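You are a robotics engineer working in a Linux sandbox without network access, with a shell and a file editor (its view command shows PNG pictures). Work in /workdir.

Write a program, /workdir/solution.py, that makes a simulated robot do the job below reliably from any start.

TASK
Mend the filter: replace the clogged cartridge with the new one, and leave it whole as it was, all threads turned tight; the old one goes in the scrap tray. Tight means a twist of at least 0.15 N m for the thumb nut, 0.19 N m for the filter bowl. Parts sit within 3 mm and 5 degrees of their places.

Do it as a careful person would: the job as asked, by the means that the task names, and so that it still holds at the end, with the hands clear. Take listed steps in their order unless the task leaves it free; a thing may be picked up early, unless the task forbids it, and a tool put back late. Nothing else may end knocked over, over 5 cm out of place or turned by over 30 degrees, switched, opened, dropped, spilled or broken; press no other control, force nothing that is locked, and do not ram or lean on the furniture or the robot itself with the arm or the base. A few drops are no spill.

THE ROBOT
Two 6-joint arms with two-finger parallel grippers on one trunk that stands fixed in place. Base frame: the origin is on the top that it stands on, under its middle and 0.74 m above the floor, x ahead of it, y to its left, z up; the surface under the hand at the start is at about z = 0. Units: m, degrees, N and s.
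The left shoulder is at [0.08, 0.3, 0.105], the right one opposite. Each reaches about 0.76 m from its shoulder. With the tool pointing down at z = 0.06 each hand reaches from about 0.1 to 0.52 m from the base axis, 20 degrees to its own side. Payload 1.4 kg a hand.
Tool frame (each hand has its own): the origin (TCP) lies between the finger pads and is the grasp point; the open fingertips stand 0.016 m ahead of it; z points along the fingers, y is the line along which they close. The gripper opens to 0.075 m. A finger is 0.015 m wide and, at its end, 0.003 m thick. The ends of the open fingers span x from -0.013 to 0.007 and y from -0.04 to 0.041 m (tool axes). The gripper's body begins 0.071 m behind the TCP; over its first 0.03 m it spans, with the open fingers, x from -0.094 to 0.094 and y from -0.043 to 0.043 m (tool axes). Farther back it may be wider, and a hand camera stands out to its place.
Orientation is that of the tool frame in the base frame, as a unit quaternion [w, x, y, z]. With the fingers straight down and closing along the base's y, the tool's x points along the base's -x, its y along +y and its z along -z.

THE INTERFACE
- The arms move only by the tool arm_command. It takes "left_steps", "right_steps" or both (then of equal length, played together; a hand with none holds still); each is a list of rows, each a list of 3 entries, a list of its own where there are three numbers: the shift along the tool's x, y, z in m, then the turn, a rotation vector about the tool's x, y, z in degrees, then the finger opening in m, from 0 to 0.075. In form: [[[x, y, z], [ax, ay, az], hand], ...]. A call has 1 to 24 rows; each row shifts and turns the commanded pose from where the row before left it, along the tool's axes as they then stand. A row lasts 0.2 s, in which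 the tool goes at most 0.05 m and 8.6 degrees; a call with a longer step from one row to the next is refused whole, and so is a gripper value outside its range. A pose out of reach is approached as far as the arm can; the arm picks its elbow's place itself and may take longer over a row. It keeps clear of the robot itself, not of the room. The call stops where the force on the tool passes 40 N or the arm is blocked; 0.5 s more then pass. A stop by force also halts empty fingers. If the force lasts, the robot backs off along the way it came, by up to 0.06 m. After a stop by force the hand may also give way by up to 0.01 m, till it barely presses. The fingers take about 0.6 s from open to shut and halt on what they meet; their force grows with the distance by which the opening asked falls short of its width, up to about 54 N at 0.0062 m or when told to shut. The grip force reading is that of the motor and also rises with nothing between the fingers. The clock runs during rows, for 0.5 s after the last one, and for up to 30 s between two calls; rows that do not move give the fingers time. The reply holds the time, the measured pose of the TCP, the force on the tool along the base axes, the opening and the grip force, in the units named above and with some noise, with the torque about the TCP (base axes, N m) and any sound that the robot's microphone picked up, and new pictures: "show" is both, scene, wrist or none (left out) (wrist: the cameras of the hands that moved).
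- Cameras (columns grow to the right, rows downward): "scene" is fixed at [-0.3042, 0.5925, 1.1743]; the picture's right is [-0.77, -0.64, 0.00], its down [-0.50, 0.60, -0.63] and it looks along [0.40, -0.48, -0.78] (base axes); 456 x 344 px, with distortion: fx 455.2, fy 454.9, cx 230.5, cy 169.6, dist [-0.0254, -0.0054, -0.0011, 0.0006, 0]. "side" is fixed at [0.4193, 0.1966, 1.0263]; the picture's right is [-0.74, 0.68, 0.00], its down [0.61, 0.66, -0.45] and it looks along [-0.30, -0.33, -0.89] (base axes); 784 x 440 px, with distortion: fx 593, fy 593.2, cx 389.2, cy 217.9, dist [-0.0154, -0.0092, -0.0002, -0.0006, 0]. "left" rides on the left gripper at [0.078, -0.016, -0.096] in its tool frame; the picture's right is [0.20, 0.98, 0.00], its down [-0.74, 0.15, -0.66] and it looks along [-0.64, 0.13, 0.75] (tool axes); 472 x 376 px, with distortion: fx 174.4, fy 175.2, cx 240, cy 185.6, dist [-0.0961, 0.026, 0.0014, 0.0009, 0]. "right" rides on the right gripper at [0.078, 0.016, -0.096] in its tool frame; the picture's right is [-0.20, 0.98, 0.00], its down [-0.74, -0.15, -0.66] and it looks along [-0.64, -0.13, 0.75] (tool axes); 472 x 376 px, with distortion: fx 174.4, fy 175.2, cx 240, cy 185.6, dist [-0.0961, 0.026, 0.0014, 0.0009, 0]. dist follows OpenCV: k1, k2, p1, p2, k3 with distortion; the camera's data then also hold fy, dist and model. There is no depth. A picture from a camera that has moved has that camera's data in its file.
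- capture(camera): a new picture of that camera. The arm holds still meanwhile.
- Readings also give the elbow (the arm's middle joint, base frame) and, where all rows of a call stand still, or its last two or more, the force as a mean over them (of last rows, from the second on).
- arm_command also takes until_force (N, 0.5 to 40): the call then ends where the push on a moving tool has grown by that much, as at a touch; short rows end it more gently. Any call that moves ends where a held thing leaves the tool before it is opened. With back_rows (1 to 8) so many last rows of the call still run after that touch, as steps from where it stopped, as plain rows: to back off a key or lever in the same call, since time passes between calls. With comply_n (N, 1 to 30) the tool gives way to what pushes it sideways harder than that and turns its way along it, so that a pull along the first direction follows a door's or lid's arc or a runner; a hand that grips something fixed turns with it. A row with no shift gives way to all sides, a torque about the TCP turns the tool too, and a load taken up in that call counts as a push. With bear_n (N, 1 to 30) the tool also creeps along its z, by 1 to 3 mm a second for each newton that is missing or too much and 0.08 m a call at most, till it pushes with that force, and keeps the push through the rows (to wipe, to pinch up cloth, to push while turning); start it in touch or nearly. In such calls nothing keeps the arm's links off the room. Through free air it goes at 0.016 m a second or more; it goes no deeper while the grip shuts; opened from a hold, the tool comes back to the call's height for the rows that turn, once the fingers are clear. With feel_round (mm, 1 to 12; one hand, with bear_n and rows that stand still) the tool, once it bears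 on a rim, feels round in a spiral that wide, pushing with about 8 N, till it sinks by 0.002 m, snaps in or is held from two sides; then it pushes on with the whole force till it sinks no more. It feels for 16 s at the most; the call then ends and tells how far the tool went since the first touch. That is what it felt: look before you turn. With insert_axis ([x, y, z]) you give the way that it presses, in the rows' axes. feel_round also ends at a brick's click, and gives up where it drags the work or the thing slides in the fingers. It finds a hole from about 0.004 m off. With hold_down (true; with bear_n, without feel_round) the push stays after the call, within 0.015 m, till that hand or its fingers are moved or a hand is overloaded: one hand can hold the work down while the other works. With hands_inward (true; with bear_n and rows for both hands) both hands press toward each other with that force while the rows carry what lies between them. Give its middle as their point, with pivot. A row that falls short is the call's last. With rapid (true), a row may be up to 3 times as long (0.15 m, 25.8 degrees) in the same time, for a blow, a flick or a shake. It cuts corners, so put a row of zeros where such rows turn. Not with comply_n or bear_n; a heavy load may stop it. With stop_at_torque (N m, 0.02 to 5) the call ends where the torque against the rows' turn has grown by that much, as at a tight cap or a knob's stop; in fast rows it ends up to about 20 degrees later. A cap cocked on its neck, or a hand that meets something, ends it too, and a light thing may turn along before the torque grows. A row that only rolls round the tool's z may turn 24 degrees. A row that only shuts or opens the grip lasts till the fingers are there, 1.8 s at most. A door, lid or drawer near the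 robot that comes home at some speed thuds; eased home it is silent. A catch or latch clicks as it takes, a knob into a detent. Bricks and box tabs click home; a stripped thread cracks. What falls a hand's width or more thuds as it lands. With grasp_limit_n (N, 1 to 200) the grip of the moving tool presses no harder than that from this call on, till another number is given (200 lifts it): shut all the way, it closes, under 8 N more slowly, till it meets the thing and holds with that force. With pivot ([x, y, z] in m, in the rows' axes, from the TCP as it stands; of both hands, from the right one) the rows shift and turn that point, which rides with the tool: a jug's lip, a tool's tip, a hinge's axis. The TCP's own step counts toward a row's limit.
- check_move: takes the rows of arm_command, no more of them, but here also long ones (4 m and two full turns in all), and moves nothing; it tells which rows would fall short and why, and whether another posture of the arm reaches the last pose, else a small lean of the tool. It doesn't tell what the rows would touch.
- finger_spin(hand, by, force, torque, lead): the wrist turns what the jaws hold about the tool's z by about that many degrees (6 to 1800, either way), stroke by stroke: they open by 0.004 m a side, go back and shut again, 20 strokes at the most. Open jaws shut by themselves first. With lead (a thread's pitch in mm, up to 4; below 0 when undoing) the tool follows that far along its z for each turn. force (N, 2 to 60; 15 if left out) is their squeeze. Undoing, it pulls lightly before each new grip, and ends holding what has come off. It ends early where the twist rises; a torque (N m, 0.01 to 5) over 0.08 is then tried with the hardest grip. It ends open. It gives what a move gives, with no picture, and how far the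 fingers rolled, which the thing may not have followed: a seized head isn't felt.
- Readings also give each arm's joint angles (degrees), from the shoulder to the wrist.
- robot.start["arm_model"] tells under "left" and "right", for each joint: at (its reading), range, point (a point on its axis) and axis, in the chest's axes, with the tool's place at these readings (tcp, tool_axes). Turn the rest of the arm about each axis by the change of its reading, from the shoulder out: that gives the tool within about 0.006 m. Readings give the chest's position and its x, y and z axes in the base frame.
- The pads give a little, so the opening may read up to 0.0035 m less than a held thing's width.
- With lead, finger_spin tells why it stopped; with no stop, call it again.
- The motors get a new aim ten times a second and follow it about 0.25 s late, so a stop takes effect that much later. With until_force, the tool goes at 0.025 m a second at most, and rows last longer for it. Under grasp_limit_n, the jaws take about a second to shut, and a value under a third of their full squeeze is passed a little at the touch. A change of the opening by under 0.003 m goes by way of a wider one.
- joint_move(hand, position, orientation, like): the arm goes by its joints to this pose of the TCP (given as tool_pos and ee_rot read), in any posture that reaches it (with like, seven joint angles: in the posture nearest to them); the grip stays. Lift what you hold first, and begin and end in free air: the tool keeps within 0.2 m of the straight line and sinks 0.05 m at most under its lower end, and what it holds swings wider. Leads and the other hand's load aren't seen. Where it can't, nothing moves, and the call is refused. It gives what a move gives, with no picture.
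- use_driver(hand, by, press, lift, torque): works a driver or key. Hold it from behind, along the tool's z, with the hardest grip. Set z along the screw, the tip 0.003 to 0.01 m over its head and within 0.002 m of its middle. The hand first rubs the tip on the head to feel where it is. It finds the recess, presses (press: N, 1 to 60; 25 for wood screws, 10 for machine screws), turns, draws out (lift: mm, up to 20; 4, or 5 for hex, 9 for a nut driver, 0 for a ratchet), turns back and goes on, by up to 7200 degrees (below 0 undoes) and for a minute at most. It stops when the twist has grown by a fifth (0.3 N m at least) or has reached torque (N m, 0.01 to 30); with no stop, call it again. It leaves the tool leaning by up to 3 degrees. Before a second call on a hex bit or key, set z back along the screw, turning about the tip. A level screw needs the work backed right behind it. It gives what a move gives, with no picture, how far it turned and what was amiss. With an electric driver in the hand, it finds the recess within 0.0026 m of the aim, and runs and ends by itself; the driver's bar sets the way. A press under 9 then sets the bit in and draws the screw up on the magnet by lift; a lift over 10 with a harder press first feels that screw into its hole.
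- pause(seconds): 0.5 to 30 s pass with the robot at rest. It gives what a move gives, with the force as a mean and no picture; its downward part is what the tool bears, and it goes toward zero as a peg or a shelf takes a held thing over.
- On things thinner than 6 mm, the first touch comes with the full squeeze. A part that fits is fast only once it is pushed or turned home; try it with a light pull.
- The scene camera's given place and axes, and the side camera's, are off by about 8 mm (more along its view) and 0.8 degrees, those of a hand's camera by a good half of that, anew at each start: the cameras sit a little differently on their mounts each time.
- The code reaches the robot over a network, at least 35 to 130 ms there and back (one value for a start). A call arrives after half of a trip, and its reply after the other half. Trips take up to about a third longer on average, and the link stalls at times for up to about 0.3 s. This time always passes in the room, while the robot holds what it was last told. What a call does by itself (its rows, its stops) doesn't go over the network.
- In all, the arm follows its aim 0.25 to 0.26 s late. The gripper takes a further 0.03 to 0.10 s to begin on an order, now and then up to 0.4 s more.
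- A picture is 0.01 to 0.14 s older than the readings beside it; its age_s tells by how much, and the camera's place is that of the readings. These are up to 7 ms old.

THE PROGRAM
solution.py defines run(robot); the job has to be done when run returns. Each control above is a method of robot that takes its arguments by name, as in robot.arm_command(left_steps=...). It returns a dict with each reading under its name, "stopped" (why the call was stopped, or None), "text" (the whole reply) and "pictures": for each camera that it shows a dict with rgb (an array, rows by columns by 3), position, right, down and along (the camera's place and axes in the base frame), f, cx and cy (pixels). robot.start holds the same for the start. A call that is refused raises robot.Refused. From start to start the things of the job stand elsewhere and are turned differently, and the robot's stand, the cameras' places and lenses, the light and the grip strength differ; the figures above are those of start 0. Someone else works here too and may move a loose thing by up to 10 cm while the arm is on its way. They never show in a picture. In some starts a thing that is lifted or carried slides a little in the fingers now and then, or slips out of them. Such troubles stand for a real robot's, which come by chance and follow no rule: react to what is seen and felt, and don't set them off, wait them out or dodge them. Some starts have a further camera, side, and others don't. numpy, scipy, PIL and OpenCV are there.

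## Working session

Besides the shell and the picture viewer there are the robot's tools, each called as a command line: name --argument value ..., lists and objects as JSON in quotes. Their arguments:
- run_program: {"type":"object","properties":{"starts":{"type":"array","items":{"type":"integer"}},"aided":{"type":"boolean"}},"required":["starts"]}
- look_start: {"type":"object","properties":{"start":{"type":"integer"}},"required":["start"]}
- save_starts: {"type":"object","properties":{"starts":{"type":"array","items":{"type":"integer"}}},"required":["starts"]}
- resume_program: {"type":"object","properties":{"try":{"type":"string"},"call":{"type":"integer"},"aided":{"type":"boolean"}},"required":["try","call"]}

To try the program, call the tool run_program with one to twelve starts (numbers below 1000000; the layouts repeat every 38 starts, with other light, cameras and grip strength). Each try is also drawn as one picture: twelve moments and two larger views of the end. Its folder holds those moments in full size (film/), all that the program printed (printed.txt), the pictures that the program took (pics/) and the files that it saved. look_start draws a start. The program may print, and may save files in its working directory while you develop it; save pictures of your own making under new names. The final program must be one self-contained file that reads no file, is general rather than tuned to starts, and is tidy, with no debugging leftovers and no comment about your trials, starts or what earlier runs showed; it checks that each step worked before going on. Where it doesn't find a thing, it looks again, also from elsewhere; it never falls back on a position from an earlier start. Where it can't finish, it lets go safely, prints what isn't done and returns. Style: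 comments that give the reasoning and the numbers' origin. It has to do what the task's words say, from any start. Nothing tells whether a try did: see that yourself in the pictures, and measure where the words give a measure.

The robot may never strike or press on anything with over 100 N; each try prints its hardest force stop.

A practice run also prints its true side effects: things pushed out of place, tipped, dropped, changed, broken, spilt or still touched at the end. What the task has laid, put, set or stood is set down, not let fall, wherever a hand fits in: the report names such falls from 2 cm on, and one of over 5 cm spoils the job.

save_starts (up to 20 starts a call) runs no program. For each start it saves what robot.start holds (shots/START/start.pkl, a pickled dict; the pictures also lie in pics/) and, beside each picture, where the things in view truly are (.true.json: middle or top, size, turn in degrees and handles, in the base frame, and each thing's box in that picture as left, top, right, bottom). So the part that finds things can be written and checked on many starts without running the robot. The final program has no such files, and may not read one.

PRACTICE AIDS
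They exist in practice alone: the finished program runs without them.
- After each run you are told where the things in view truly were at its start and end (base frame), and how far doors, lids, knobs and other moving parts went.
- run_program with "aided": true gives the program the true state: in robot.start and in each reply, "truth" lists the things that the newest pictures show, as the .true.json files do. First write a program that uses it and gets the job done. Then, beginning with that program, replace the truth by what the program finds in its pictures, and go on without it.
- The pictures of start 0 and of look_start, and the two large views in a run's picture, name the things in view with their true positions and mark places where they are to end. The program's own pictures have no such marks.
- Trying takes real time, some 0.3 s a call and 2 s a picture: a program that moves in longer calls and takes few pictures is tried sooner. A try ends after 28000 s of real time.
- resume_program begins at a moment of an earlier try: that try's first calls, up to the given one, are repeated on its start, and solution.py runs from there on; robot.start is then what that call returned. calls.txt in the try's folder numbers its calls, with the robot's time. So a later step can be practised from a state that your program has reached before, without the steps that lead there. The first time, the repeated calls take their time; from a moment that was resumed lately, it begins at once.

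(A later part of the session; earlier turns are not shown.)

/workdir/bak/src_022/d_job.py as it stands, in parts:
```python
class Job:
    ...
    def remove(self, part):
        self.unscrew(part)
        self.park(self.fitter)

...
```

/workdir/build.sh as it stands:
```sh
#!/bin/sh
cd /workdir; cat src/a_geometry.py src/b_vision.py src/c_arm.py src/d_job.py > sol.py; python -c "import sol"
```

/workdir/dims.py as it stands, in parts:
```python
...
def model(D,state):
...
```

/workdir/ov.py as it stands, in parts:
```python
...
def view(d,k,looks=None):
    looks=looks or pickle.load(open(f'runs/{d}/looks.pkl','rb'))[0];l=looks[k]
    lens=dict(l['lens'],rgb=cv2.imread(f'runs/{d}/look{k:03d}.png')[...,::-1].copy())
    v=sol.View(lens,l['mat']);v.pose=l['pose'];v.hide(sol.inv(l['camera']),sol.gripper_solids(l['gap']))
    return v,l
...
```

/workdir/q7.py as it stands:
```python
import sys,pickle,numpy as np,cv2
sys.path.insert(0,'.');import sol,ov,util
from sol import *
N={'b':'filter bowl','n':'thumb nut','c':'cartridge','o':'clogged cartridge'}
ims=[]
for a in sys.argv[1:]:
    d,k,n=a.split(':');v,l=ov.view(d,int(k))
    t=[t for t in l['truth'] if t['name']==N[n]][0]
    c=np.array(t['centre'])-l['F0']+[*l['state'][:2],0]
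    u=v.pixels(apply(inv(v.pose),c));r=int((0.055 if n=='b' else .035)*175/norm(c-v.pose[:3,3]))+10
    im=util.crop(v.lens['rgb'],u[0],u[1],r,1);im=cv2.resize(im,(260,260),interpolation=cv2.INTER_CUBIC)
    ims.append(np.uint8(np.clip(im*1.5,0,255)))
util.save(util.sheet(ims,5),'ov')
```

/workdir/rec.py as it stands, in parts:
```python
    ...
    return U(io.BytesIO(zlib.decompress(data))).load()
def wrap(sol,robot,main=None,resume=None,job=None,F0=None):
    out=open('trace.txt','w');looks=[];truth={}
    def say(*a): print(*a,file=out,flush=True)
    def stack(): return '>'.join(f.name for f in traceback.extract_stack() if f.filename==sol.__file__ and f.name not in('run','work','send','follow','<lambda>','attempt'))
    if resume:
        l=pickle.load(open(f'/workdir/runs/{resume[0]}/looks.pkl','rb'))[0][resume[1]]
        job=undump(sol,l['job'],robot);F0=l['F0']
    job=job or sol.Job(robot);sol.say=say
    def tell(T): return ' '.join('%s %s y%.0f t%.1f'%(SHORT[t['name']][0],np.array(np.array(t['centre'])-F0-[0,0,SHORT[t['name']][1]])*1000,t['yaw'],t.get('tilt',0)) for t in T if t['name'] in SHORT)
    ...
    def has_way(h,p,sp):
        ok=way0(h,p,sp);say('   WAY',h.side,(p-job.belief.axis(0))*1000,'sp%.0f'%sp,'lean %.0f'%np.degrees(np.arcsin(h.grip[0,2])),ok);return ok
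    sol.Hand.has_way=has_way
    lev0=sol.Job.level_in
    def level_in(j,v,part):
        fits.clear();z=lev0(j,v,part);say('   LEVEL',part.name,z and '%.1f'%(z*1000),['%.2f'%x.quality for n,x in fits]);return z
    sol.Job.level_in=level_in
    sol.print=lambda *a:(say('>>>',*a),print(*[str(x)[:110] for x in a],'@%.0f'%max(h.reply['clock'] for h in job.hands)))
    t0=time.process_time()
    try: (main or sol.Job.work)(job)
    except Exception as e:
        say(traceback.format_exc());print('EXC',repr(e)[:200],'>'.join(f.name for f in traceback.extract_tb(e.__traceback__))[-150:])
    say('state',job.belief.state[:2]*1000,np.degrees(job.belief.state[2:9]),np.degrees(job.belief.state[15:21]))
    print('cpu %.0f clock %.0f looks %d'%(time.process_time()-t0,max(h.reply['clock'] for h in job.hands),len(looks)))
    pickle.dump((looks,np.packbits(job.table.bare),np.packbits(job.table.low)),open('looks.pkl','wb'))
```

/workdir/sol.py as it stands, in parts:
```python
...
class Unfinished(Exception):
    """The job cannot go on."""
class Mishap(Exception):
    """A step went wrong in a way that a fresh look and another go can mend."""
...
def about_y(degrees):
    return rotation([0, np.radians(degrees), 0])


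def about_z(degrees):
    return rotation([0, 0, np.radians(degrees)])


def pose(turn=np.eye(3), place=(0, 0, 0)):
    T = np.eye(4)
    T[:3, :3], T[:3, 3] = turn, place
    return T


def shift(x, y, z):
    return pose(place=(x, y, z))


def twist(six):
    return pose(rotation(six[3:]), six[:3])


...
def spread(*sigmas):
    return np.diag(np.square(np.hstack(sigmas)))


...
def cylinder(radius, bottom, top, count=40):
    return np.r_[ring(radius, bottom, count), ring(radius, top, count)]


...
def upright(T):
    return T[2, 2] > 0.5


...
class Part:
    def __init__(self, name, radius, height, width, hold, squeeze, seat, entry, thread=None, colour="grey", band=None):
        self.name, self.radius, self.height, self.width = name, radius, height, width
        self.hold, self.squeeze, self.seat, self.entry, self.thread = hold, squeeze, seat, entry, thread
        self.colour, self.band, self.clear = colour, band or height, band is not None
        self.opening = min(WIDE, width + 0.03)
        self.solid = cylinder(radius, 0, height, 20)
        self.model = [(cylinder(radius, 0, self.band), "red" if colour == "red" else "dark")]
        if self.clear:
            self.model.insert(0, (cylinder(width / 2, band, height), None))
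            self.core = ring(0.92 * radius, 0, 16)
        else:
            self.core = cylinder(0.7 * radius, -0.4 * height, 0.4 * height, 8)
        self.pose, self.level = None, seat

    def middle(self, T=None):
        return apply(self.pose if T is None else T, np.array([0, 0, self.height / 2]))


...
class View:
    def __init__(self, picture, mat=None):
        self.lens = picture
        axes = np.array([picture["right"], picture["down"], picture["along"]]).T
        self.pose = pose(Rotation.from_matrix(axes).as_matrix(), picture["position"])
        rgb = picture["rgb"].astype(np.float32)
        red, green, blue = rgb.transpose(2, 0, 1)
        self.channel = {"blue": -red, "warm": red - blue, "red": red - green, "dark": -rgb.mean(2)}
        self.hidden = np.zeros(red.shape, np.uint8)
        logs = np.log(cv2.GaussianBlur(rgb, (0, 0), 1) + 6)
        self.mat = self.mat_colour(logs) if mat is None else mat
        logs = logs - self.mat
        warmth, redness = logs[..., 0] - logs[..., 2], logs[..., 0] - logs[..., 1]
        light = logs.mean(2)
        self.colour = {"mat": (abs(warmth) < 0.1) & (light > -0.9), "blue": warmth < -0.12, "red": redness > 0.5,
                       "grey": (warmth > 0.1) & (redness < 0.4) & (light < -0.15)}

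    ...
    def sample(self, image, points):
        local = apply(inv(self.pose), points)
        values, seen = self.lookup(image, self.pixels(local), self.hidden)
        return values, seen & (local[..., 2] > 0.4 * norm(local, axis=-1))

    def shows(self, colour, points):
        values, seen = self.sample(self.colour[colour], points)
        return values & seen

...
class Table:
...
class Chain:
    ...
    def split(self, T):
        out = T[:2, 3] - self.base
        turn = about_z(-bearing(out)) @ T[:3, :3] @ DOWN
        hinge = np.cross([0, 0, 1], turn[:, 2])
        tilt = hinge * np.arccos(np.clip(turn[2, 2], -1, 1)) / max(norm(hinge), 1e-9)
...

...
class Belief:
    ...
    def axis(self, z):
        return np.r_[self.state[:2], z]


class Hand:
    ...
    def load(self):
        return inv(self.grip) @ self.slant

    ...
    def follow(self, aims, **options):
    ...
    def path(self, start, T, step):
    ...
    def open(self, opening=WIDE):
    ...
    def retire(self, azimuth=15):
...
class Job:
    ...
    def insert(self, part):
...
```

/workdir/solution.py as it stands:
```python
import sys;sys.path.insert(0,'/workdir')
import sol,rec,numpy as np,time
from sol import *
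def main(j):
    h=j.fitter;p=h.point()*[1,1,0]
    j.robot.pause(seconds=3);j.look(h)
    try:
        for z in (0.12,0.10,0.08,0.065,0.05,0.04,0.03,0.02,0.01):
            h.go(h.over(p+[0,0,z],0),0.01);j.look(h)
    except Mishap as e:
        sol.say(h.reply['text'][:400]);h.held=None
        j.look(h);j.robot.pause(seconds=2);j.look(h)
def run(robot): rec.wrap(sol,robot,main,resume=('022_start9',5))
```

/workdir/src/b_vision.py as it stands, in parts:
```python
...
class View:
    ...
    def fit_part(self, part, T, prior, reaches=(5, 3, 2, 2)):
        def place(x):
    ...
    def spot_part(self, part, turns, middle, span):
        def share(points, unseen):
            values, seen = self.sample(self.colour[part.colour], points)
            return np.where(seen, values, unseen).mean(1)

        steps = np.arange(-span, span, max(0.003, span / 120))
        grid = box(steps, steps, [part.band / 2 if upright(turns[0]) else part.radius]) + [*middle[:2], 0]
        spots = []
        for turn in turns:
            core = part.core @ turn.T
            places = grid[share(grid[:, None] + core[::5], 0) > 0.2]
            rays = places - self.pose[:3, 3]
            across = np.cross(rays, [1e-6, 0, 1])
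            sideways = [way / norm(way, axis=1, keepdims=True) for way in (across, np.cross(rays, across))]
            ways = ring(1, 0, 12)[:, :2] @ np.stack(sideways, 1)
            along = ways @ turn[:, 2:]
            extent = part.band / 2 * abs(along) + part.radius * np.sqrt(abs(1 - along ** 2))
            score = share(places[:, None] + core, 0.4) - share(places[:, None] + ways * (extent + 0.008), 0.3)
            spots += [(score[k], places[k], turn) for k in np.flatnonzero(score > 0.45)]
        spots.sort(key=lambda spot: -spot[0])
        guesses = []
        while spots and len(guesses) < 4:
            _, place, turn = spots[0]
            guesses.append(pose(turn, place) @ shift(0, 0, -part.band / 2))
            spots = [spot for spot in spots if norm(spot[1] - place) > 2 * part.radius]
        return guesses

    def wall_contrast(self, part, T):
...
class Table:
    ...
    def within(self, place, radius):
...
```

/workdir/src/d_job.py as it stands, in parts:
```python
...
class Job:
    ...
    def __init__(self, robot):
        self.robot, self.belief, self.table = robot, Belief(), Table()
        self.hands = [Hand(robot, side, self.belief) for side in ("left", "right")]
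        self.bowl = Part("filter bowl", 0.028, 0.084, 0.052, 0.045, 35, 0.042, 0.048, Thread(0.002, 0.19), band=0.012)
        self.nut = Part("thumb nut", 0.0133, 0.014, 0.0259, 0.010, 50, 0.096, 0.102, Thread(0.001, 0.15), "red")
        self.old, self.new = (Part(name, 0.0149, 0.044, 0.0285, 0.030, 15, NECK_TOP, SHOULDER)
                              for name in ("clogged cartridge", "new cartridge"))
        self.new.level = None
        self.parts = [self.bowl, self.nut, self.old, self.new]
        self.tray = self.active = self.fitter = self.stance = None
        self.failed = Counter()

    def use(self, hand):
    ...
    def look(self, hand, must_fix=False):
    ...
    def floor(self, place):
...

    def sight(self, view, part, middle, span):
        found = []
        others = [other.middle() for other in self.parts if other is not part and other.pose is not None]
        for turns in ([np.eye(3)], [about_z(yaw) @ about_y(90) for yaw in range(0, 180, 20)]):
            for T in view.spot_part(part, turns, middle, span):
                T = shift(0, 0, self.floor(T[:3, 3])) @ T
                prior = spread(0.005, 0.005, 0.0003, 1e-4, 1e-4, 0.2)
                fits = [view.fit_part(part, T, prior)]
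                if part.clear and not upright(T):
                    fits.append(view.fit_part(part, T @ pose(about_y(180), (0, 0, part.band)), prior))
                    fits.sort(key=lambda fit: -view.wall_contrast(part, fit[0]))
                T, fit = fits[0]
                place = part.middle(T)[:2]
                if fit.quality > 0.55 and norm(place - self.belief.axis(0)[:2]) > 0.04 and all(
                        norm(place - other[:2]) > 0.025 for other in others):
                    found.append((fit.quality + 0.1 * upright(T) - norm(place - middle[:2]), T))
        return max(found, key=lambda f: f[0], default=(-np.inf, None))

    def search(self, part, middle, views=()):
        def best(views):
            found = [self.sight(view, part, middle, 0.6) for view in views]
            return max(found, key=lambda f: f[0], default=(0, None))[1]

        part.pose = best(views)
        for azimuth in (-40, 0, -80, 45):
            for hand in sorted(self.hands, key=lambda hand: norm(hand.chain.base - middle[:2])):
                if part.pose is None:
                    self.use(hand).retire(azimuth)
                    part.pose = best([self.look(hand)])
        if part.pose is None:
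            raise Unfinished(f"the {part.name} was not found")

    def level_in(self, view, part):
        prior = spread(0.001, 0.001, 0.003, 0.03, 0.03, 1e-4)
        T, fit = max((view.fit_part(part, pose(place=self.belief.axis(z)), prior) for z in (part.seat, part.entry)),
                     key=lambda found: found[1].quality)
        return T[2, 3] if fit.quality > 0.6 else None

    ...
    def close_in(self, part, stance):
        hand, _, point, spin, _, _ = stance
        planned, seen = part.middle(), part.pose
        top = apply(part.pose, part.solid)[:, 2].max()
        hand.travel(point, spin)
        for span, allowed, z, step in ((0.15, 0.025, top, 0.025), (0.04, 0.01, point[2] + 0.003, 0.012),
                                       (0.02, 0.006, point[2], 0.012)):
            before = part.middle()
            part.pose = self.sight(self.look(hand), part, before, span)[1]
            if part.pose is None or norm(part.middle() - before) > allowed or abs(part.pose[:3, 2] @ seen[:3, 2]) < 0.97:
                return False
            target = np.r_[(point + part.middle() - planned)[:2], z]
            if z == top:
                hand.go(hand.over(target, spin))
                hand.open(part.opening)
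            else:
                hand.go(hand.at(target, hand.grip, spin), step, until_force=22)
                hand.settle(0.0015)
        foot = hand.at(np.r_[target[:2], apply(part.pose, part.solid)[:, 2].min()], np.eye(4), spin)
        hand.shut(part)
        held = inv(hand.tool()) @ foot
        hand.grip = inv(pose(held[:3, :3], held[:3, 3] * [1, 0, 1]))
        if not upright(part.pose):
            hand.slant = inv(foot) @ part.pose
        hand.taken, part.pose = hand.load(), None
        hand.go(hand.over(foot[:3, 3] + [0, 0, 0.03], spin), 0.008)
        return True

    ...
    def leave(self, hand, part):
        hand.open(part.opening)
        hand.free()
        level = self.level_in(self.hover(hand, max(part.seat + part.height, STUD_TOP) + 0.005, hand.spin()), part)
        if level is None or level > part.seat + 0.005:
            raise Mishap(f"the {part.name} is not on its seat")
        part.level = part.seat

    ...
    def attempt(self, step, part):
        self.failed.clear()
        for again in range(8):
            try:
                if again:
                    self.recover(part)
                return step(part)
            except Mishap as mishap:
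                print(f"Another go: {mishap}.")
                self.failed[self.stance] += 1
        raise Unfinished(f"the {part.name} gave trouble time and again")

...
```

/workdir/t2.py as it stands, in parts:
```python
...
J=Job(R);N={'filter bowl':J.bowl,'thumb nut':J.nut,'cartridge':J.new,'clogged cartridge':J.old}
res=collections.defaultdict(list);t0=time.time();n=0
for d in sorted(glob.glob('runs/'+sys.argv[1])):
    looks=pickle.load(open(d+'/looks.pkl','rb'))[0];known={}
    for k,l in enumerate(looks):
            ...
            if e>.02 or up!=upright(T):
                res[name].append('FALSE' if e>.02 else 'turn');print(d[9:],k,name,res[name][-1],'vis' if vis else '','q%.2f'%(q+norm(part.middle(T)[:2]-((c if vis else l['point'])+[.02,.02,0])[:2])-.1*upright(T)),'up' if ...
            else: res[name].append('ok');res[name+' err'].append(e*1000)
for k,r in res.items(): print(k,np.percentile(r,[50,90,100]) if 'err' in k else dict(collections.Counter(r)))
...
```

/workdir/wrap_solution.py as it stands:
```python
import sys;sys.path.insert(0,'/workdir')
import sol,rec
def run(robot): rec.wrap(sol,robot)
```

```bash
cd /workdir && python - <<'E'
p='src/d_job.py';s=open(p).read()
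i=s.index('    def sight(');j=s.index('    def search(')
s=s[:i]+'''    def plausible(self, part, place):
        taken = [(self.belief.axis(0), 0.04), (np.zeros(2), 0.05)] + [(hand.chain.base, 0.07) for hand in self.hands]
        taken += [(other.middle(), 0.025) for other in self.parts if other is not part and other.pose is not None]
        return (all(norm(place[:2] - other[:2]) > radius for other, radius in taken)
                and min(norm(place[:2] - hand.chain.base) for hand in self.hands) < 0.55
                and self.table.low[self.table.within(place, 0.05)].mean() > 0.4)

    def sight(self, view, part, middle, span):
        found = []
        for turns in ([np.eye(3)], [about_z(yaw) @ about_y(90) for yaw in range(0, 180, 20)]):
            for score, T in view.spot_part(part, turns, middle, span):
                if not self.plausible(part, T[:3, 3]):
                    continue
                T = shift(0, 0, self.floor(T[:3, 3])) @ T
                prior = spread(0.005, 0.005, 0.0003, 1e-4, 1e-4, 0.2)
                fits = [view.fit_part(part, T, prior)]
                if part.clear and not upright(T):
                    fits.append(view.fit_part(part, T @ pose(about_y(180), (0, 0, part.band)), prior))
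                    fits.sort(key=lambda fit: -view.wall_contrast(part, fit[0]))
                T, fit = fits[0]
                doubts = sum(norm(part.middle(T) - place) < 0.04 for place in self.mistaken)
                if fit.quality > 0.55:
                    found.append((score + fit.quality + 0.1 * upright(T) - doubts - norm(T[:2, 3] - middle[:2]), T))
        return max(found, key=lambda f: f[0], default=(-np.inf, None))

'''+s[j:]
s=s.replace('''        self.failed = Counter()
''','''        self.failed, self.mistaken = Counter(), []
''')
s=s.replace('''        self.failed.clear()
''','''        self.failed, self.mistaken = Counter(), []
''')
s=s.replace('''            if part.pose is None or norm(part.middle() - before) > allowed or abs(part.pose[:3, 2] @ seen[:3, 2]) < 0.97:
                return False
''','''            if part.pose is None:
                self.mistaken.append(before)
                return False
            if norm(part.middle() - before) > allowed or abs(part.pose[:3, 2] @ seen[:3, 2]) < 0.97:
                return False
''')
open(p,'w').write(s)
p='src/b_vision.py';s=open(p).read()
s=s.replace('''            _, place, turn = spots[0]
            guesses.append(pose(turn, place) @ shift(0, 0, -part.band / 2))''','''            score, place, turn = spots[0]
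            guesses.append((score, pose(turn, place) @ shift(0, 0, -part.band / 2)))''')
open(p,'w').write(s)
p='t2.py';s=open(p).read()
s=s.replace("looks=pickle.load(open(d+'/looks.pkl','rb'))[0];known={}","looks,_,low=pickle.load(open(d+'/looks.pkl','rb'));known={};J.table.low=np.unpackbits(low)[:J.table.low.size].reshape(J.table.low.shape)>0")
s=s.replace("-.1*upright(T)),'up'","),'up'")
s=s.replace("res[name+' err'].append(e*1000)","res[name+' err'].append(e*1000);res[name+(' up' if up else ' lying')+' score err'].append(-10*(q+.03))")
open(p,'w').write(s)
E
./build.sh; timeout 570 python t2.py '022_start[1368]' 3 | tail -60
```

```text
start1 0 clogged cartridge FALSE  q1.77 lying [123.1  50.9  15. ] d 0.41
start1 3 filter bowl FALSE  q1.54 up [-297.8  -87.3   42. ] d 0.44
start1 9 filter bowl FALSE  q1.61 up [-310.1  -75.9   42. ] d 0.44
start1 33 thumb nut FALSE  q1.21 lying [-43.8 119.1  13.3] d 0.30
start1 33 clogged cartridge missed, d 0.35
start3 0 filter bowl FALSE  q1.56 lying [  9.2 285.9  28. ] d 0.28
start3 3 filter bowl FALSE  q1.32 up [-152.8 -175.8   42. ] d 0.33
start3 18 filter bowl FALSE  q1.60 lying [ 40.9 207.8  28. ] d 0.43
start3 24 cartridge FALSE  q1.50 lying [  53.3 -653.7   14.9] d 0.54
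start3 24 clogged cartridge FALSE  q1.50 lying [  53.3 -653.7   14.9] d 0.54
start3 33 thumb nut FALSE  q1.21 lying [-32.4 207.7  13.3] d 0.39
start3 33 cartridge FALSE  q1.51 up [54.9 18.9 29.3] d 0.33
start3 33 clogged cartridge FALSE  q1.51 up [54.9 18.9 29.3] d 0.33
start3 39 filter bowl FALSE  q1.53 lying [-172.  -411.2   27.9] d 0.52
start6 3 clogged cartridge FALSE  q1.67 lying [ -95.9 -202.6   14.9] d 0.38
start6 9 clogged cartridge FALSE  q1.58 lying [ -99.2 -210.2   14.9] d 0.38
start6 12 filter bowl FALSE  q1.30 lying [-51.2 114.6  28. ] d 0.22
start6 18 filter bowl FALSE  q1.19 lying [  33.1 -278.4   28. ] d 0.27
start6 18 cartridge missed, d 0.15
start6 27 filter bowl FALSE  q1.44 up [137.3   9.5  42. ] d 0.36
start6 27 cartridge FALSE  q1.49 up [127.9   2.6  22. ] d 0.35
start6 27 clogged cartridge FALSE  q1.49 up [127.9   2.6  22. ] d 0.35
start6 33 cartridge FALSE  q1.54 lying [ 30.4 -29.5  14.9] d 0.32
start8 3 clogged cartridge FALSE  q1.60 lying [  55.7 -235.1   14.9] d 0.37
start8 9 clogged cartridge FALSE  q1.53 lying [  55.  -244.4   14.9] d 0.36
start8 12 filter bowl FALSE  q1.47 lying [-255.8 -499.2   28. ] d 0.63
start8 24 cartridge FALSE  q1.56 up [ 27.9 -55.3  29.2] d 0.40
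filter bowl {'none': 13, 'FALSE': 10, 'ok': 11}
thumb nut {'none': 26, 'ok': 6, 'FALSE': 2}
cartridge {'ok': 12, 'none': 16, 'FALSE': 5, 'miss': 1}
cartridge err [2.  3.6 4.2]
cartridge up score err [-19.1 -17.5 -16.1]
clogged cartridge {'FALSE': 8, 'none': 19, 'miss': 1, 'ok': 6}
thumb nut err [1.3 4.8 7. ]
thumb nut up score err [-20.3 -19.1 -18.2]
filter bowl err [0.6 1.6 1.8]
filter bowl up score err [-21.  -21.  -20.8]
clogged cartridge err [1.2 2.2 2.6]
clogged cartridge up score err [-14.5 -12.9 -12.8]
s per sight 0.6980152831358069/workdir/sol.py:837: RuntimeWarning: Mean of empty slice.
  and self.table.low[self.table.within(place, 0.05)].mean() > 0.4)
numpy/_core/_methods.py:144: RuntimeWarning: invalid value encountered in scalar divide
  ret = ret.dtype.type(ret / rcount)
```

```bash
cd /workdir && python - <<'E'
p='src/d_job.py';s=open(p).read()
s=s.replace("if not self.plausible(part, T[:3, 3]):","if not self.plausible(part, part.middle(T)):")
s=s.replace("and self.table.low[self.table.within(place, 0.05)].mean() > 0.4)","and self.table.low[self.table.within(place, 0.05)].sum() * Table.CELL ** 2 > 0.003)")
s=s.replace('''                    found.append((score + fit.quality + 0.1 * upright(T) - doubts - norm(T[:2, 3] - middle[:2]), T))''','''                    found.append((score + fit.quality + 0.1 * upright(T) - doubts, T))''')
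i=s.index('    def search(');j=s.index('    def level_in')
s=s[:i]+'''    def search(self, part, middle, views):
        found = [self.sight(view, part, middle, 0.6) for view in views]
        for azimuth in (-40, 0, -80, 45):
            for hand in sorted(self.hands, key=lambda hand: norm(hand.chain.base - middle[:2])):
                if all(score < 1.7 for score, _ in found):
                    self.use(hand).retire(azimuth)
                    found.append(self.sight(self.look(hand), part, middle, 0.6))
        part.pose = max(found, key=lambda f: f[0])[1]
        if part.pose is None:
            raise Unfinished(f"the {part.name} was not found")

'''+s[j:]
open(p,'w').write(s)
E
./build.sh; cp wrap_solution.py solution.py
```

```text
(no output)
```

run_program --starts '[2,5,7,21]' --aided true

```text
start 2: the program ran to its end; ended at 553 s after 398 calls; force stops 0; side effects: none; picture: runs/025_start2/film.png
truly, at the start (base frame, m): cartridge middle [0.147, -0.226, 0.022], turned -3.0 degrees; thumb nut middle [0.27, -0.1, 0.103], turned -90.0 degrees; filter bowl middle [0.27, -0.1, 0.084], turned -90.0 degrees; clogged cartridge middle [0.27, -0.1, 0.074], turned -90.0 degrees; scrap top [0.224, 0.168, 0.004], turned -107.0 degrees; scrap tray middle [0.224, 0.168, 0.018], turned -107.0 degrees; leaflet middle [0.547, -0.076, 0.133], turned -102.0 degrees; dust mask middle [0.65, 0.4, 0.032], turned -70.0 degrees
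truly, at the end (base frame, m): cartridge middle [0.147, -0.226, 0.022], turned -3.0 degrees; thumb nut middle [0.294, -0.269, 0.007], turned -173.0 degrees; filter bowl middle [0.121, -0.077, 0.042], turned -32.0 degrees; clogged cartridge middle [0.229, 0.184, 0.026], turned -63.0 degrees; scrap top [0.224, 0.168, 0.004], turned -107.0 degrees; scrap tray middle [0.224, 0.168, 0.018], turned -107.0 degrees; leaflet middle [0.547, -0.076, 0.133], turned -102.0 degrees
Another go: the clogged cartridge is not where it was put. @367
EXC Unfinished('no arm can reach the place for the clogged cartridge') wrap>work>attempt>scrap>take>pick>choose
cpu 48 clock 548 looks 34

start 5: the program ran to its end; ended at 858 s after 602 calls; force stops 0; side effects: none; picture: runs/025_start5/film.png
truly, at the start (base frame, m): cartridge middle [0.022, -0.121, 0.022], turned 113.0 degrees; thumb nut middle [0.17, -0.05, 0.103], turned -90.0 degrees; filter bowl middle [0.17, -0.05, 0.084], turned -90.0 degrees; clogged cartridge middle [0.17, -0.05, 0.074], turned -90.0 degrees; scrap top [0.233, 0.195, 0.004], turned -116.0 degrees; leaflet middle [0.498, 0.072, 0.133], turned -87.0 degrees; scrap tray middle [0.233, 0.195, 0.018], turned -116.0 degrees; dust mask middle [0.55, 0.45, 0.032], turned -70.0 degrees
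truly, at the end (base frame, m): cartridge middle [0.17, -0.051, 0.074], turned 138.0 degrees; thumb nut middle [0.17, -0.05, 0.103], turned -42.0 degrees; filter bowl middle [0.17, -0.05, 0.084], turned 40.0 degrees; clogged cartridge middle [0.226, 0.183, 0.026], turned -52.0 degrees; scrap top [0.233, 0.195, 0.004], turned -116.0 degrees; scrap tray middle [0.233, 0.195, 0.018], turned -116.0 degrees; dust mask middle [0.55, 0.45, 0.032], turned -70.0 degrees; leaflet middle [0.498, 0.072, 0.133], turned -87.0 degrees
cpu 25 clock 858 looks 44

start 7: the program ran to its end; ended at 809 s after 568 calls; force stops 0; side effects: none; picture: runs/025_start7/film.png
truly, at the start (base frame, m): cartridge middle [0.142, -0.194, 0.022], turned 19.0 degrees; thumb nut middle [0.27, 0.0, 0.103], turned -90.0 degrees; filter bowl middle [0.27, 0.0, 0.084], turned -90.0 degrees; clogged cartridge middle [0.27, 0.0, 0.074], turned -90.0 degrees; scrap top [0.25, 0.205, 0.004], turned -116.0 degrees; scrap tray middle [0.25, 0.205, 0.018], turned -116.0 degrees; leaflet middle [0.607, -0.109, 0.133], turned -78.0 degrees; dust mask middle [0.65, 0.5, 0.032], turned -70.0 degrees
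truly, at the end (base frame, m): cartridge middle [0.269, 0.0, 0.074], turned -15.0 degrees; thumb nut middle [0.27, 0.0, 0.103], turned -68.0 degrees; filter bowl middle [0.27, 0.0, 0.084], turned 31.0 degrees; clogged cartridge middle [0.246, 0.194, 0.026], turned -70.0 degrees; scrap top [0.25, 0.205, 0.004], turned -116.0 degrees; scrap tray middle [0.25, 0.205, 0.018], turned -116.0 degrees
cpu 27 clock 809 looks 41

start 21: the program ran to its end; ended at 887 s after 586 calls; force stops 0; side effects: none; picture: runs/025_start21/film.png
truly, at the start (base frame, m): cartridge middle [0.31, 0.092, 0.022], turned -130.0 degrees; thumb nut middle [0.22, 0.1, 0.103], turned -90.0 degrees; filter bowl middle [0.22, 0.1, 0.084], turned -90.0 degrees; clogged cartridge middle [0.22, 0.1, 0.074], turned -90.0 degrees; scrap top [0.225, 0.367, 0.004], turned -54.0 degrees; scrap tray middle [0.225, 0.367, 0.018], turned -54.0 degrees; leaflet middle [0.553, 0.105, 0.133], turned -83.0 degrees; dust mask middle [0.6, 0.6, 0.032], turned -70.0 degrees
truly, at the end (base frame, m): cartridge middle [0.22, 0.101, 0.074], turned -111.0 degrees; thumb nut middle [0.22, 0.1, 0.103], turned -67.0 degrees; filter bowl middle [0.22, 0.1, 0.084], turned 41.0 degrees; clogged cartridge middle [0.223, 0.367, 0.026], turned -20.0 degrees; scrap top [0.225, 0.367, 0.004], turned -54.0 degrees; scrap tray middle [0.225, 0.367, 0.018], turned -54.0 degrees; leaflet middle [0.553, 0.105, 0.133], turned -83.0 degrees
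cpu 29 clock 887 looks 37
```

```bash
cd /workdir; grep -an "SIGHT clog\|LEVEL\|>>>\|WAY" runs/025_start2/trace.txt | cut -c1-170 | tail -40; grep -a "LEVEL" runs/025_start{5,7,21}/trace.txt; grep -a "SIGHT clog" runs/025_start{5,7,21}/trace.txt
```

```text
362:   SIGHT clogged cartridge (array([-43.6, 286.3,   4. ]), 'up') ['0.76', '0.30']
368:   SIGHT clogged cartridge False ['0.33']
373:   SIGHT clogged cartridge (array([-42.8, 286.7,   4. ]), 'up') ['0.18', '0.87', '0.14', '0.13', '0.24', '0.26']
380:   SIGHT clogged cartridge (array([-42.7, 286.6,   4. ]), 'up') ['0.89', '0.39', '0.52', '0.22']
390:   SIGHT clogged cartridge False ['0.03', '0.15', '0.16', '0.35', '0.20']
400:   SIGHT clogged cartridge (array([-41.6, 286.2,   4. ]), 'up') ['0.99', '0.29', '0.00', '0.33', '0.08', '0.26', '0.10']
410:   SIGHT clogged cartridge False []
420:   SIGHT clogged cartridge False ['0.40', '0.12']
430:   SIGHT clogged cartridge (array([-193.1,  313.8,   -0. ]), 'up') ['0.12', '0.57', '0.27', '0.33', '0.16', '0.04']
440:   SIGHT clogged cartridge False ['0.10', '0.25', '0.15', '0.13', '0.20', '0.28']
450:   SIGHT clogged cartridge False ['0.16', '0.15', '0.33', '0.30', '0.20']
451:   WAY right [-193.1  313.8    9. ] sp30 lean 30 False
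452:   WAY right [-193.1  313.8    9. ] sp0 lean 20 False
453:   WAY right [-193.1  313.8    9. ] sp0 lean 30 False
457:   WAY left [-193.1  313.8    9. ] sp90 lean 20 False
458:   WAY left [-193.1  313.8    9. ] sp-90 lean 20 False
462:   WAY right [-193.1  313.8    9. ] sp-60 lean 20 False
463:   WAY right [-193.1  313.8    9. ] sp30 lean 40 False
464:   WAY right [-193.1  313.8    9. ] sp0 lean 40 False
465:   WAY right [-193.1  313.8    9. ] sp60 lean 40 False
466:   WAY right [-193.1  313.8    9. ] sp30 lean 20 False
467:   WAY right [-193.1  313.8    9. ] sp-60 lean 40 False
468:   WAY right [-193.1  313.8    9. ] sp-30 lean 40 False
469:   WAY right [-193.1  313.8    9. ] sp-30 lean 30 False
470:   WAY right [-193.1  313.8    9. ] sp-60 lean 30 False
474:   WAY left [-193.1  313.8    9. ] sp-60 lean 20 False
475:   WAY left [-193.1  313.8    9. ] sp60 lean 20 False
479:   WAY right [-193.1  313.8    9. ] sp60 lean 30 False
480:   WAY right [-193.1  313.8    9. ] sp60 lean 20 False
484:   WAY left [-193.1  313.8    9. ] sp60 lean 30 False
485:   WAY left [-193.1  313.8    9. ] sp-60 lean 30 False
489:   WAY right [-193.1  313.8    9. ] sp-30 lean 20 False
493:   WAY left [-193.1  313.8    9. ] sp30 lean 20 False
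494:   WAY left [-193.1  313.8    9. ] sp-30 lean 20 False
495:   WAY left [-193.1  313.8    9. ] sp30 lean 30 False
496:   WAY left [-193.1  313.8    9. ] sp-30 lean 30 False
497:   WAY left [-193.1  313.8    9. ] sp0 lean 30 False
498:   WAY left [-193.1  313.8    9. ] sp0 lean 20 False
499:   WAY left [-193.1  313.8    9. ] sp30 lean 40 False
500:   WAY left [-193.1  313.8    9. ] sp-30 lean 40 False
runs/025_start5/trace.txt:   LEVEL new cartridge 50.7 ['0.99', '0.37']
runs/025_start5/trace.txt:   LEVEL thumb nut 94.3 ['1.00', '1.00']
runs/025_start5/trace.txt:   LEVEL filter bowl 42.8 ['1.00', '1.00']
runs/025_start7/trace.txt:   LEVEL new cartridge 52.0 ['0.64', '0.32']
runs/025_start7/trace.txt:   LEVEL thumb nut 94.4 ['0.93', '0.92']
runs/025_start7/trace.txt:   LEVEL filter bowl 42.7 ['1.00', '1.00']
runs/025_start21/trace.txt:   LEVEL new cartridge 50.4 ['0.63', '0.35']
runs/025_start21/trace.txt:   LEVEL thumb nut 94.2 ['1.00', '1.00']
runs/025_start21/trace.txt:   LEVEL filter bowl 46.0 ['0.99', '0.99']
runs/025_start5/trace.txt:   SIGHT clogged cartridge (array([ 56. , 235.5,   4. ]), 'up') ['0.74', '0.09', '0.12', '0.21']
runs/025_start7/trace.txt:   SIGHT clogged cartridge (array([-24.3, 196.2,   4. ]), 'up') ['0.74', '0.15', '0.39', '0.17']
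runs/025_start21/trace.txt:   SIGHT clogged cartridge (array([  4.2, 267.9,   3.9]), 'up') ['0.83', '0.11', '0.15', '0.06', '0.13']
```

```bash
cd /workdir && grep -a -B3 "SIGHT clog" runs/025_start2/trace.txt | grep -a LOOK | cut -c1-20 | head -6 | tr '\n' ' '; grep -a -B3 "LEVEL new" runs/025_start{7,21,5}/trace.txt | grep -a LOOK | cut -c1-50
```

```text
   LOOK 16 NOFIX fi:    LOOK 18 fixed fi:    LOOK 19 fixed fi:    LOOK 20 fixed fi:    LOOK 21 fixed fi:    LOOK 22 fixed fi: runs/025_start7/trace.txt-   LOOK 22 fixed fi:0.87
runs/025_start21/trace.txt-   LOOK 23 fixed fi:0.8
runs/025_start5/trace.txt-   LOOK 25 fixed fi:0.84
```

```bash
cd /workdir && python q7.py 025_start2:16:o 025_start2:17:o 025_start2:18:o 025_start2:19:o 025_start2:21:o 025_start7:22:c 025_start21:23:c 025_start5:25:c 025_start7:17:o 025_start21:17:o
```

```text
(no output)
```

View /workdir/view/ov.png

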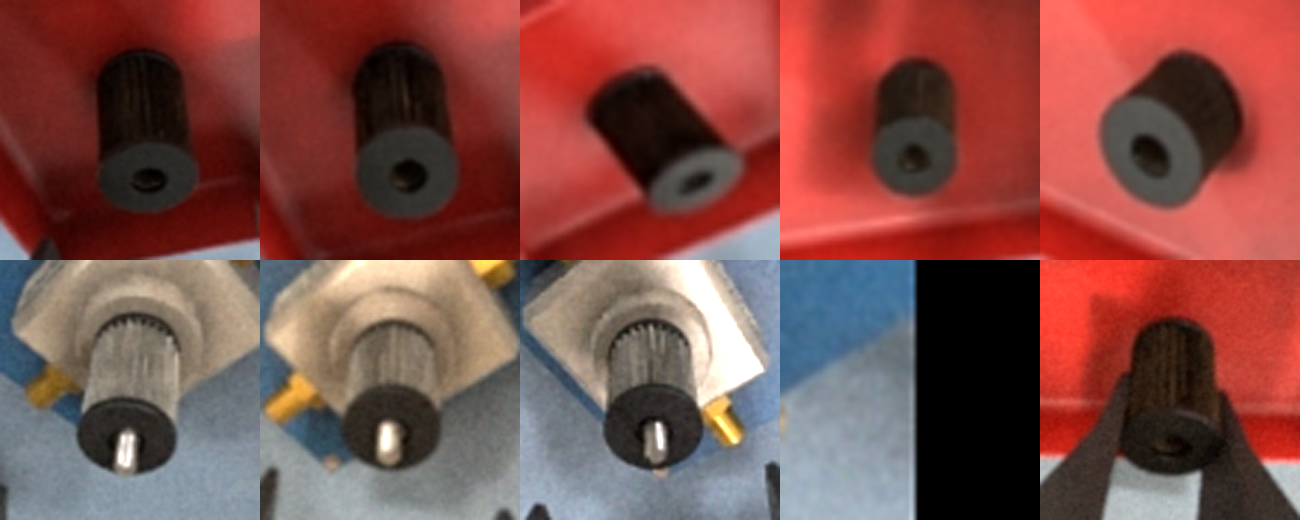

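```bash
cd /workdir && cat > t3.py <<'E'
import sys,pickle,numpy as np,glob,time,collections
sys.path.insert(0,'.');import sol,ov,util
from sol import *
np.set_printoptions(suppress=True,precision=2,linewidth=200)
class R: start=util.load(0)
J=Job(R);N={'cartridge':J.new,'clogged cartridge':J.old}
res=collections.defaultdict(list);mats=[];core=collections.defaultdict(list)
for d in sorted(glob.glob('runs/022*')+glob.glob('runs/025*')):
    looks,_,low=pickle.load(open(d+'/looks.pkl','rb'))
    for k,l in enumerate(looks):
        if l['F0'] is None: continue
        v,_=ov.view(d[5:],k,looks);off=[*l['state'][:2],0]-l['F0']
        if k==0: mats.append(v.mat-v.mat.mean())
        rgb=v.lens['rgb'].astype(np.float32);wb=np.float32(rgb*np.exp(v.mat.mean()-v.mat+[-.15,0.01,.14]))
        r,g,b=wb.transpose(2,0,1);sat=wb.max(2)-wb.min(2)
        v.channel.update(a=-sat-wb.mean(2),b=-sat-.5*wb.mean(2),c=-wb.max(2),d=-2*sat-.5*wb.mean(2))
        bowl=[t for t in l['truth'] if t['name']=='filter bowl']
        for t in l['truth']:
            if t['name'] not in N or t.get('tilt',0)>5: continue
            part=N[t['name']];c=np.array(t['centre'])+off-[0,0,.022]
            if norm(c-v.pose[:3,3])>.3 or v.sample(v.hidden,part.solid+c)[1].mean()<.6: continue
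            onf=norm(c[:2]-l['state'][:2])<.005 and c[2]<.06
            if onf and any(t['name'] in('filter bowl','thumb nut') and norm((np.array(t['centre'])+off)[:2]-c[:2])<.01 for t in l['truth']): continue
            where='filter' if onf else 'hand' if c[2]>.012 else 'tray' if c[2]>.002 else 'table'
            q=[]
            for ch in ('dark','a','b','c','d'):
                part.model=[(part.model[0][0],ch)]
                q.append(v.fit_part(part,pose(place=c),spread(.005,.005,.002,.02,.02,1e-4))[1].quality)
            res[t['name'][:3],where].append(q)
            core[t['name'][:3],where].append(v.shows('grey',part.core+c+[0,0,.022]).mean())
print('mat',np.mean(mats,0),np.std(mats,0))
for k,r in sorted(res.items()): print(k,len(r),'min',np.min(r,0),'p20',np.percentile(r,20,axis=0),'core',np.percentile(core[k],[0,20,50]))
E
timeout 570 python t3.py
```

```text
mat [-0.08  0.01  0.07] [0.04 0.01 0.03]
('car', 'filter') 16 min [0.63 0.65 0.64 0.64 0.63] p20 [0.68 0.68 0.68 0.68 0.7 ] core [0.62 0.94 0.94]
('car', 'hand') 30 min [0.67 0.75 0.75 0.7  0.8 ] p20 [0.75 0.83 0.86 0.8  0.92] core [0.56 0.86 0.88]
('car', 'table') 71 min [0.01 0.04 0.01 0.03 0.04] p20 [0.62 0.65 0.66 0.64 0.73] core [0. 1. 1.]
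('clo', 'filter') 45 min [0.92 0.97 0.89 0.96 0.73] p20 [0.98 1.   0.96 1.   0.87] core [0.69 0.94 1.  ]
('clo', 'hand') 26 min [0.68 0.92 0.97 0.71 0.92] p20 [0.83 1.   1.   0.98 1.  ] core [0.25 0.5  0.78]
('clo', 'tray') 25 min [0.53 0.97 0.96 0.89 0.95] p20 [0.74 1.   1.   0.97 1.  ] core [0.12 0.43 0.56]
```

```bash
cd /workdir && cat > t4.py <<'E'
import sys,pickle,numpy as np,glob,time,collections
sys.path.insert(0,'.');import sol,ov,util
from sol import *
np.set_printoptions(suppress=True,precision=2,linewidth=200)
class R: start=util.load(0)
J=Job(R);N={'cartridge':J.new,'clogged cartridge':J.old,'thumb nut':J.nut,'filter bowl':J.bowl}
res=collections.defaultdict(list)
for d in sorted(glob.glob('runs/022*')+glob.glob('runs/025*')):
    looks,_,low=pickle.load(open(d+'/looks.pkl','rb'))
    for k,l in enumerate(looks):
        if l['F0'] is None or l['held']: continue
        v,_=ov.view(d[5:],k,looks);off=[*l['state'][:2],0]-l['F0']
        L=np.log(cv2.GaussianBlur(np.float32(v.lens['rgb']),(0,0),1)+6)-v.mat
        F=np.stack([L[...,0]-L[...,2],L[...,0]-L[...,1],L.mean(2)],-1)
        for t in l['truth']:
            if t['name'] not in N: continue
            part=N[t['name']];c=np.array(t['centre'])+off-[0,0,part.height/2]
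            if c[2]>.01 or norm(c-v.pose[:3,3])>.3: continue
            a,s=v.sample(F,part.core*.8+c+[0,0,part.band/2] if not part.clear else part.core+c+[0,0,.006]);res[t['name']]+=list(a[s])
            w=c-v.pose[:3,3];w=np.cross(w,[0,0,1]);w/=norm(w)
            a,s=v.sample(F,c+np.outer([-1.2,-1.1,-1,1,1.1,1.2],w)*(part.radius+.008));res[t['name']+' around']+=list(a[s])
for k,r in sorted(res.items()): print(k,len(r),*np.percentile(r,[3,15,50,85,97],axis=0).T)
E
timeout 570 python t4.py
```

```text
cartridge 1090 [0.   0.24 0.28 0.33 0.5 ] [0.   0.12 0.14 0.17 0.24] [-1.76 -1.32 -0.82 -0.48 -0.02]
cartridge around 408 [-0.01  0.    0.02  0.05  0.08] [-0.01 -0.    0.01  0.03  0.04] [-0.85 -0.59 -0.26 -0.08  0.02]
clogged cartridge 378 [0.26 0.29 0.47 0.87 0.99] [0.14 0.16 0.27 0.52 0.66] [-2.18 -1.82 -1.38 -0.82 -0.59]
clogged cartridge around 154 [0.89 1.14 1.47 1.6  1.69] [0.75 0.98 1.24 1.34 1.43] [-1.24 -1.06 -0.75 -0.5  -0.29]
filter bowl 1325 [0.06 0.13 0.19 0.25 0.28] [0.03 0.06 0.09 0.13 0.14] [-1.65 -1.23 -0.71 -0.46 -0.34]
filter bowl around 508 [-0.02 -0.    0.01  0.04  0.05] [-0.02 -0.    0.01  0.02  0.03] [-0.62 -0.4  -0.17 -0.    0.08]
thumb nut 994 [1.24 1.38 1.55 1.74 1.88] [1.08 1.2  1.31 1.46 1.58] [-1.56 -1.2  -0.8  -0.53 -0.41]
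thumb nut around 369 [-0.01 -0.    0.02  0.05  0.07] [-0.01  0.    0.01  0.03  0.04] [-0.81 -0.5  -0.26 -0.11 -0.02]
```

```bash
cd /workdir && python - <<'E'
p='src/b_vision.py';s=open(p).read()
s=s.replace('''        self.channel = {"blue": -red, "warm": red - blue, "red": red - green, "dark": -rgb.mean(2)}
''','')
s=s.replace('''        logs = logs - self.mat
''','''        balanced = np.float32(rgb * np.exp(self.mat.mean() - self.mat + [-0.13, 0, 0.13]))
        self.channel = {"blue": -red, "warm": red - blue, "red": red - green, "dark": -rgb.mean(2),
                        "dull": -np.ptp(balanced, axis=2) - balanced.mean(2) / 2}
        logs = logs - self.mat
''')
s=s.replace("(redness < 0.4)","(redness < 0.65)")
open(p,'w').write(s)
p='src/a_geometry.py';s=open(p).read()
s=s.replace('''        self.model = [(cylinder(radius, 0, self.band), "red" if colour == "red" else "dark")]
        if self.clear:
            self.model.insert(0, (cylinder(width / 2, band, height), None))
''','''        if self.clear:
            self.model = [(cylinder(width / 2, band, height), None), (cylinder(radius, 0, band), "dark")]
''')
s=s.replace('''        else:
            self.core''','''        else:
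            self.model = [(cylinder(radius, 0, height), "red" if colour == "red" else "dull")]
            self.core''')
open(p,'w').write(s)
p='src/d_job.py';s=open(p).read()
s=s.replace("return T[2, 3] if fit.quality > 0.6 else None","return T[2, 3] if fit.quality > 0.5 else None")
s=s.replace("if level is None or level > part.seat + 0.005:","if level is None or level > part.seat + 0.007:")
open(p,'w').write(s)
p='rec.py';s=open(p).read()
s=s.replace("job=None,F0=None):","job=None,F0=None,drops=()):")
s=s.replace("""    t0=time.process_time()
""","""    rng=np.random.default_rng(int(abs(robot.start['left_tool_pos'][2]+robot.start['right_tool_pos'][0])*1e5));drops=set(drops);go0=sol.Hand.go
    def go(h,T,*a,**k):
        st=stack();key=h.held and st.split('>')[0][:3]+':'+h.held.name[:3]
        if key in drops and st.endswith('travel') and 'pick' not in st and rng.random()<.5:
            drops.remove(key);aims=h.path(h.aim,T,.025);h.follow(aims[:rng.integers(len(aims))+1]);rest=h.aim;part=h.held
            ang=rng.uniform(0,6.28);w=np.radians(7)*np.array([np.cos(ang),np.sin(ang),0]);n=rng.integers(2,6)
            h.follow([rest@sol.twist(np.r_[0,0,0,w*j]) for j in range(1,n+1)]);h.open();h.held=None
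            h.follow([rest@sol.twist(np.r_[0,0,0,w*j]) for j in range(n-1,-1,-1)])
            raise sol.Mishap(f'INJECTED drop of {part.name} tilt {7*n}')
        return go0(h,T,*a,**k)
    sol.Hand.go=go
    t0=time.process_time()
""")
open(p,'w').write(s)
E
./build.sh; cat > drop_solution.py <<'E'
import sys;sys.path.insert(0,'/workdir')
import sol,rec
def run(robot): rec.wrap(sol,robot,drops=['put:fil','put:thu','scr:clo','ins:new'])
E
cp drop_solution.py solution.py
```

```text
(no output)
```

run_program --starts '[0,3,11,12]' --aided true

```text
start 0: the program ran to its end; ended at 267 s after 187 calls; force stops 0; side effects: vacuum filter leaflet is still touched; picture: runs/026_start0/film.png
truly, at the start (base frame, m): cartridge middle [0.235, -0.317, 0.022], turned 94.0 degrees; thumb nut middle [0.27, -0.1, 0.103], turned -90.0 degrees; filter bowl middle [0.27, -0.1, 0.084], turned -90.0 degrees; clogged cartridge middle [0.27, -0.1, 0.074], turned -90.0 degrees; scrap top [0.159, 0.061, 0.004], turned -125.0 degrees; leaflet middle [0.499, -0.218, 0.133], turned -90.0 degrees; dust mask middle [0.65, 0.4, 0.032], turned -70.0 degrees; scrap tray middle [0.159, 0.061, 0.018], turned -125.0 degrees
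truly, at the end (base frame, m): cartridge middle [0.235, -0.317, 0.022], turned 94.0 degrees; thumb nut middle [0.27, -0.1, 0.103], turned -90.0 degrees; filter bowl middle [0.143, -0.163, 0.027], turned 33.0 degrees; clogged cartridge middle [0.27, -0.1, 0.074], turned -90.0 degrees; scrap top [0.159, 0.061, 0.004], turned -125.0 degrees; leaflet middle [0.601, -0.173, 0.133], turned -88.0 degrees; scrap tray middle [0.159, 0.061, 0.018], turned -125.0 degrees
Another go: INJECTED drop of filter bowl tilt 28. @131
EXC Unfinished('no arm can reach the place for the filter bowl') wrap>work>attempt>put_aside>take>pick>choose
cpu 28 clock 267 looks 30

start 3: the program ran to its end; ended at 463 s after 342 calls; force stops 0; side effects: vacuum filter leaflet is still touched; picture: runs/026_start3/film.png
truly, at the start (base frame, m): cartridge middle [0.236, -0.211, 0.022], turned 38.0 degrees; thumb nut middle [0.22, -0.05, 0.103], turned -90.0 degrees; filter bowl middle [0.22, -0.05, 0.084], turned -90.0 degrees; clogged cartridge middle [0.22, -0.05, 0.074], turned -90.0 degrees; scrap top [0.244, 0.186, 0.004], turned -102.0 degrees; scrap tray middle [0.244, 0.186, 0.018], turned -102.0 degrees; dust mask middle [0.6, 0.45, 0.032], turned -70.0 degrees; leaflet middle [0.542, -0.009, 0.133], turned -101.0 degrees
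truly, at the end (base frame, m): cartridge middle [0.236, -0.211, 0.022], turned 38.0 degrees; thumb nut middle [0.22, -0.05, 0.103], turned -90.0 degrees; filter bowl middle [0.414, -0.274, 0.027], turned -93.0 degrees; clogged cartridge middle [0.22, -0.05, 0.074], turned -90.0 degrees; scrap top [0.244, 0.186, 0.004], turned -102.0 degrees; leaflet middle [0.542, 0.002, 0.133], turned -101.0 degrees; scrap tray middle [0.244, 0.186, 0.018], turned -102.0 degrees; dust mask middle [0.6, 0.45, 0.032], turned -70.0 degrees
Another go: INJECTED drop of filter bowl tilt 28. @132
EXC Unfinished('the filter bowl could not be picked up') wrap>work>attempt>put_aside>take>pick
cpu 56 clock 463 looks 47

start 11: the program ran to its end; ended at 719 s after 481 calls; force stops 0; side effects: none; picture: runs/026_start11/film.png
truly, at the start (base frame, m): cartridge middle [0.352, -0.163, 0.022], turned 107.0 degrees; thumb nut middle [0.27, 0.0, 0.103], turned -90.0 degrees; filter bowl middle [0.27, 0.0, 0.084], turned -90.0 degrees; clogged cartridge middle [0.27, 0.0, 0.074], turned -90.0 degrees; scrap top [0.281, 0.205, 0.004], turned -113.0 degrees; scrap tray middle [0.281, 0.205, 0.018], turned -113.0 degrees; leaflet middle [0.546, -0.028, 0.133], turned -73.0 degrees; dust mask middle [0.65, 0.5, 0.032], turned -70.0 degrees
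truly, at the end (base frame, m): cartridge middle [0.352, -0.163, 0.022], turned 107.0 degrees; thumb nut middle [0.27, 0.0, 0.103], turned -90.0 degrees; filter bowl middle [0.176, -0.151, 0.027], turned -42.0 degrees; clogged cartridge middle [0.27, 0.0, 0.074], turned -90.0 degrees; scrap top [0.281, 0.205, 0.004], turned -113.0 degrees; scrap tray middle [0.281, 0.205, 0.018], turned -113.0 degrees; leaflet middle [0.546, -0.028, 0.133], turned -73.0 degrees
Another go: INJECTED drop of filter bowl tilt 14. @142
EXC Unfinished('the filter bowl could not be picked up') wrap>work>attempt>put_aside>take>pick
cpu 83 clock 719 looks 67

start 12: the program ran to its end; ended at 292 s after 197 calls; force stops 0; side effects: none; picture: runs/026_start12/film.png
truly, at the start (base frame, m): cartridge middle [0.271, 0.021, 0.022], turned 77.0 degrees; thumb nut middle [0.332, 0.163, 0.103], turned -135.0 degrees; filter bowl middle [0.332, 0.163, 0.084], turned -135.0 degrees; clogged cartridge middle [0.332, 0.163, 0.074], turned -135.0 degrees; scrap top [0.458, 0.418, 0.004], turned -157.0 degrees; scrap tray middle [0.458, 0.418, 0.018], turned -157.0 degrees; leaflet middle [0.5, -0.039, 0.133], turned -123.0 degrees
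truly, at the end (base frame, m): cartridge middle [0.271, 0.021, 0.022], turned 77.0 degrees; thumb nut middle [0.332, 0.163, 0.103], turned -135.0 degrees; filter bowl middle [0.307, 0.369, 0.027], turned -81.0 degrees; clogged cartridge middle [0.332, 0.163, 0.074], turned -135.0 degrees; scrap top [0.459, 0.419, 0.004], turned -156.0 degrees; scrap tray middle [0.459, 0.419, 0.018], turned -156.0 degrees
Another go: INJECTED drop of filter bowl tilt 35. @132
Another go: the left arm was held back. @139
EXC Unfinished('no arm can reach the place for the filter bowl') wrap>work>attempt>put_aside>take>pick>choose
cpu 32 clock 292 looks 23
```

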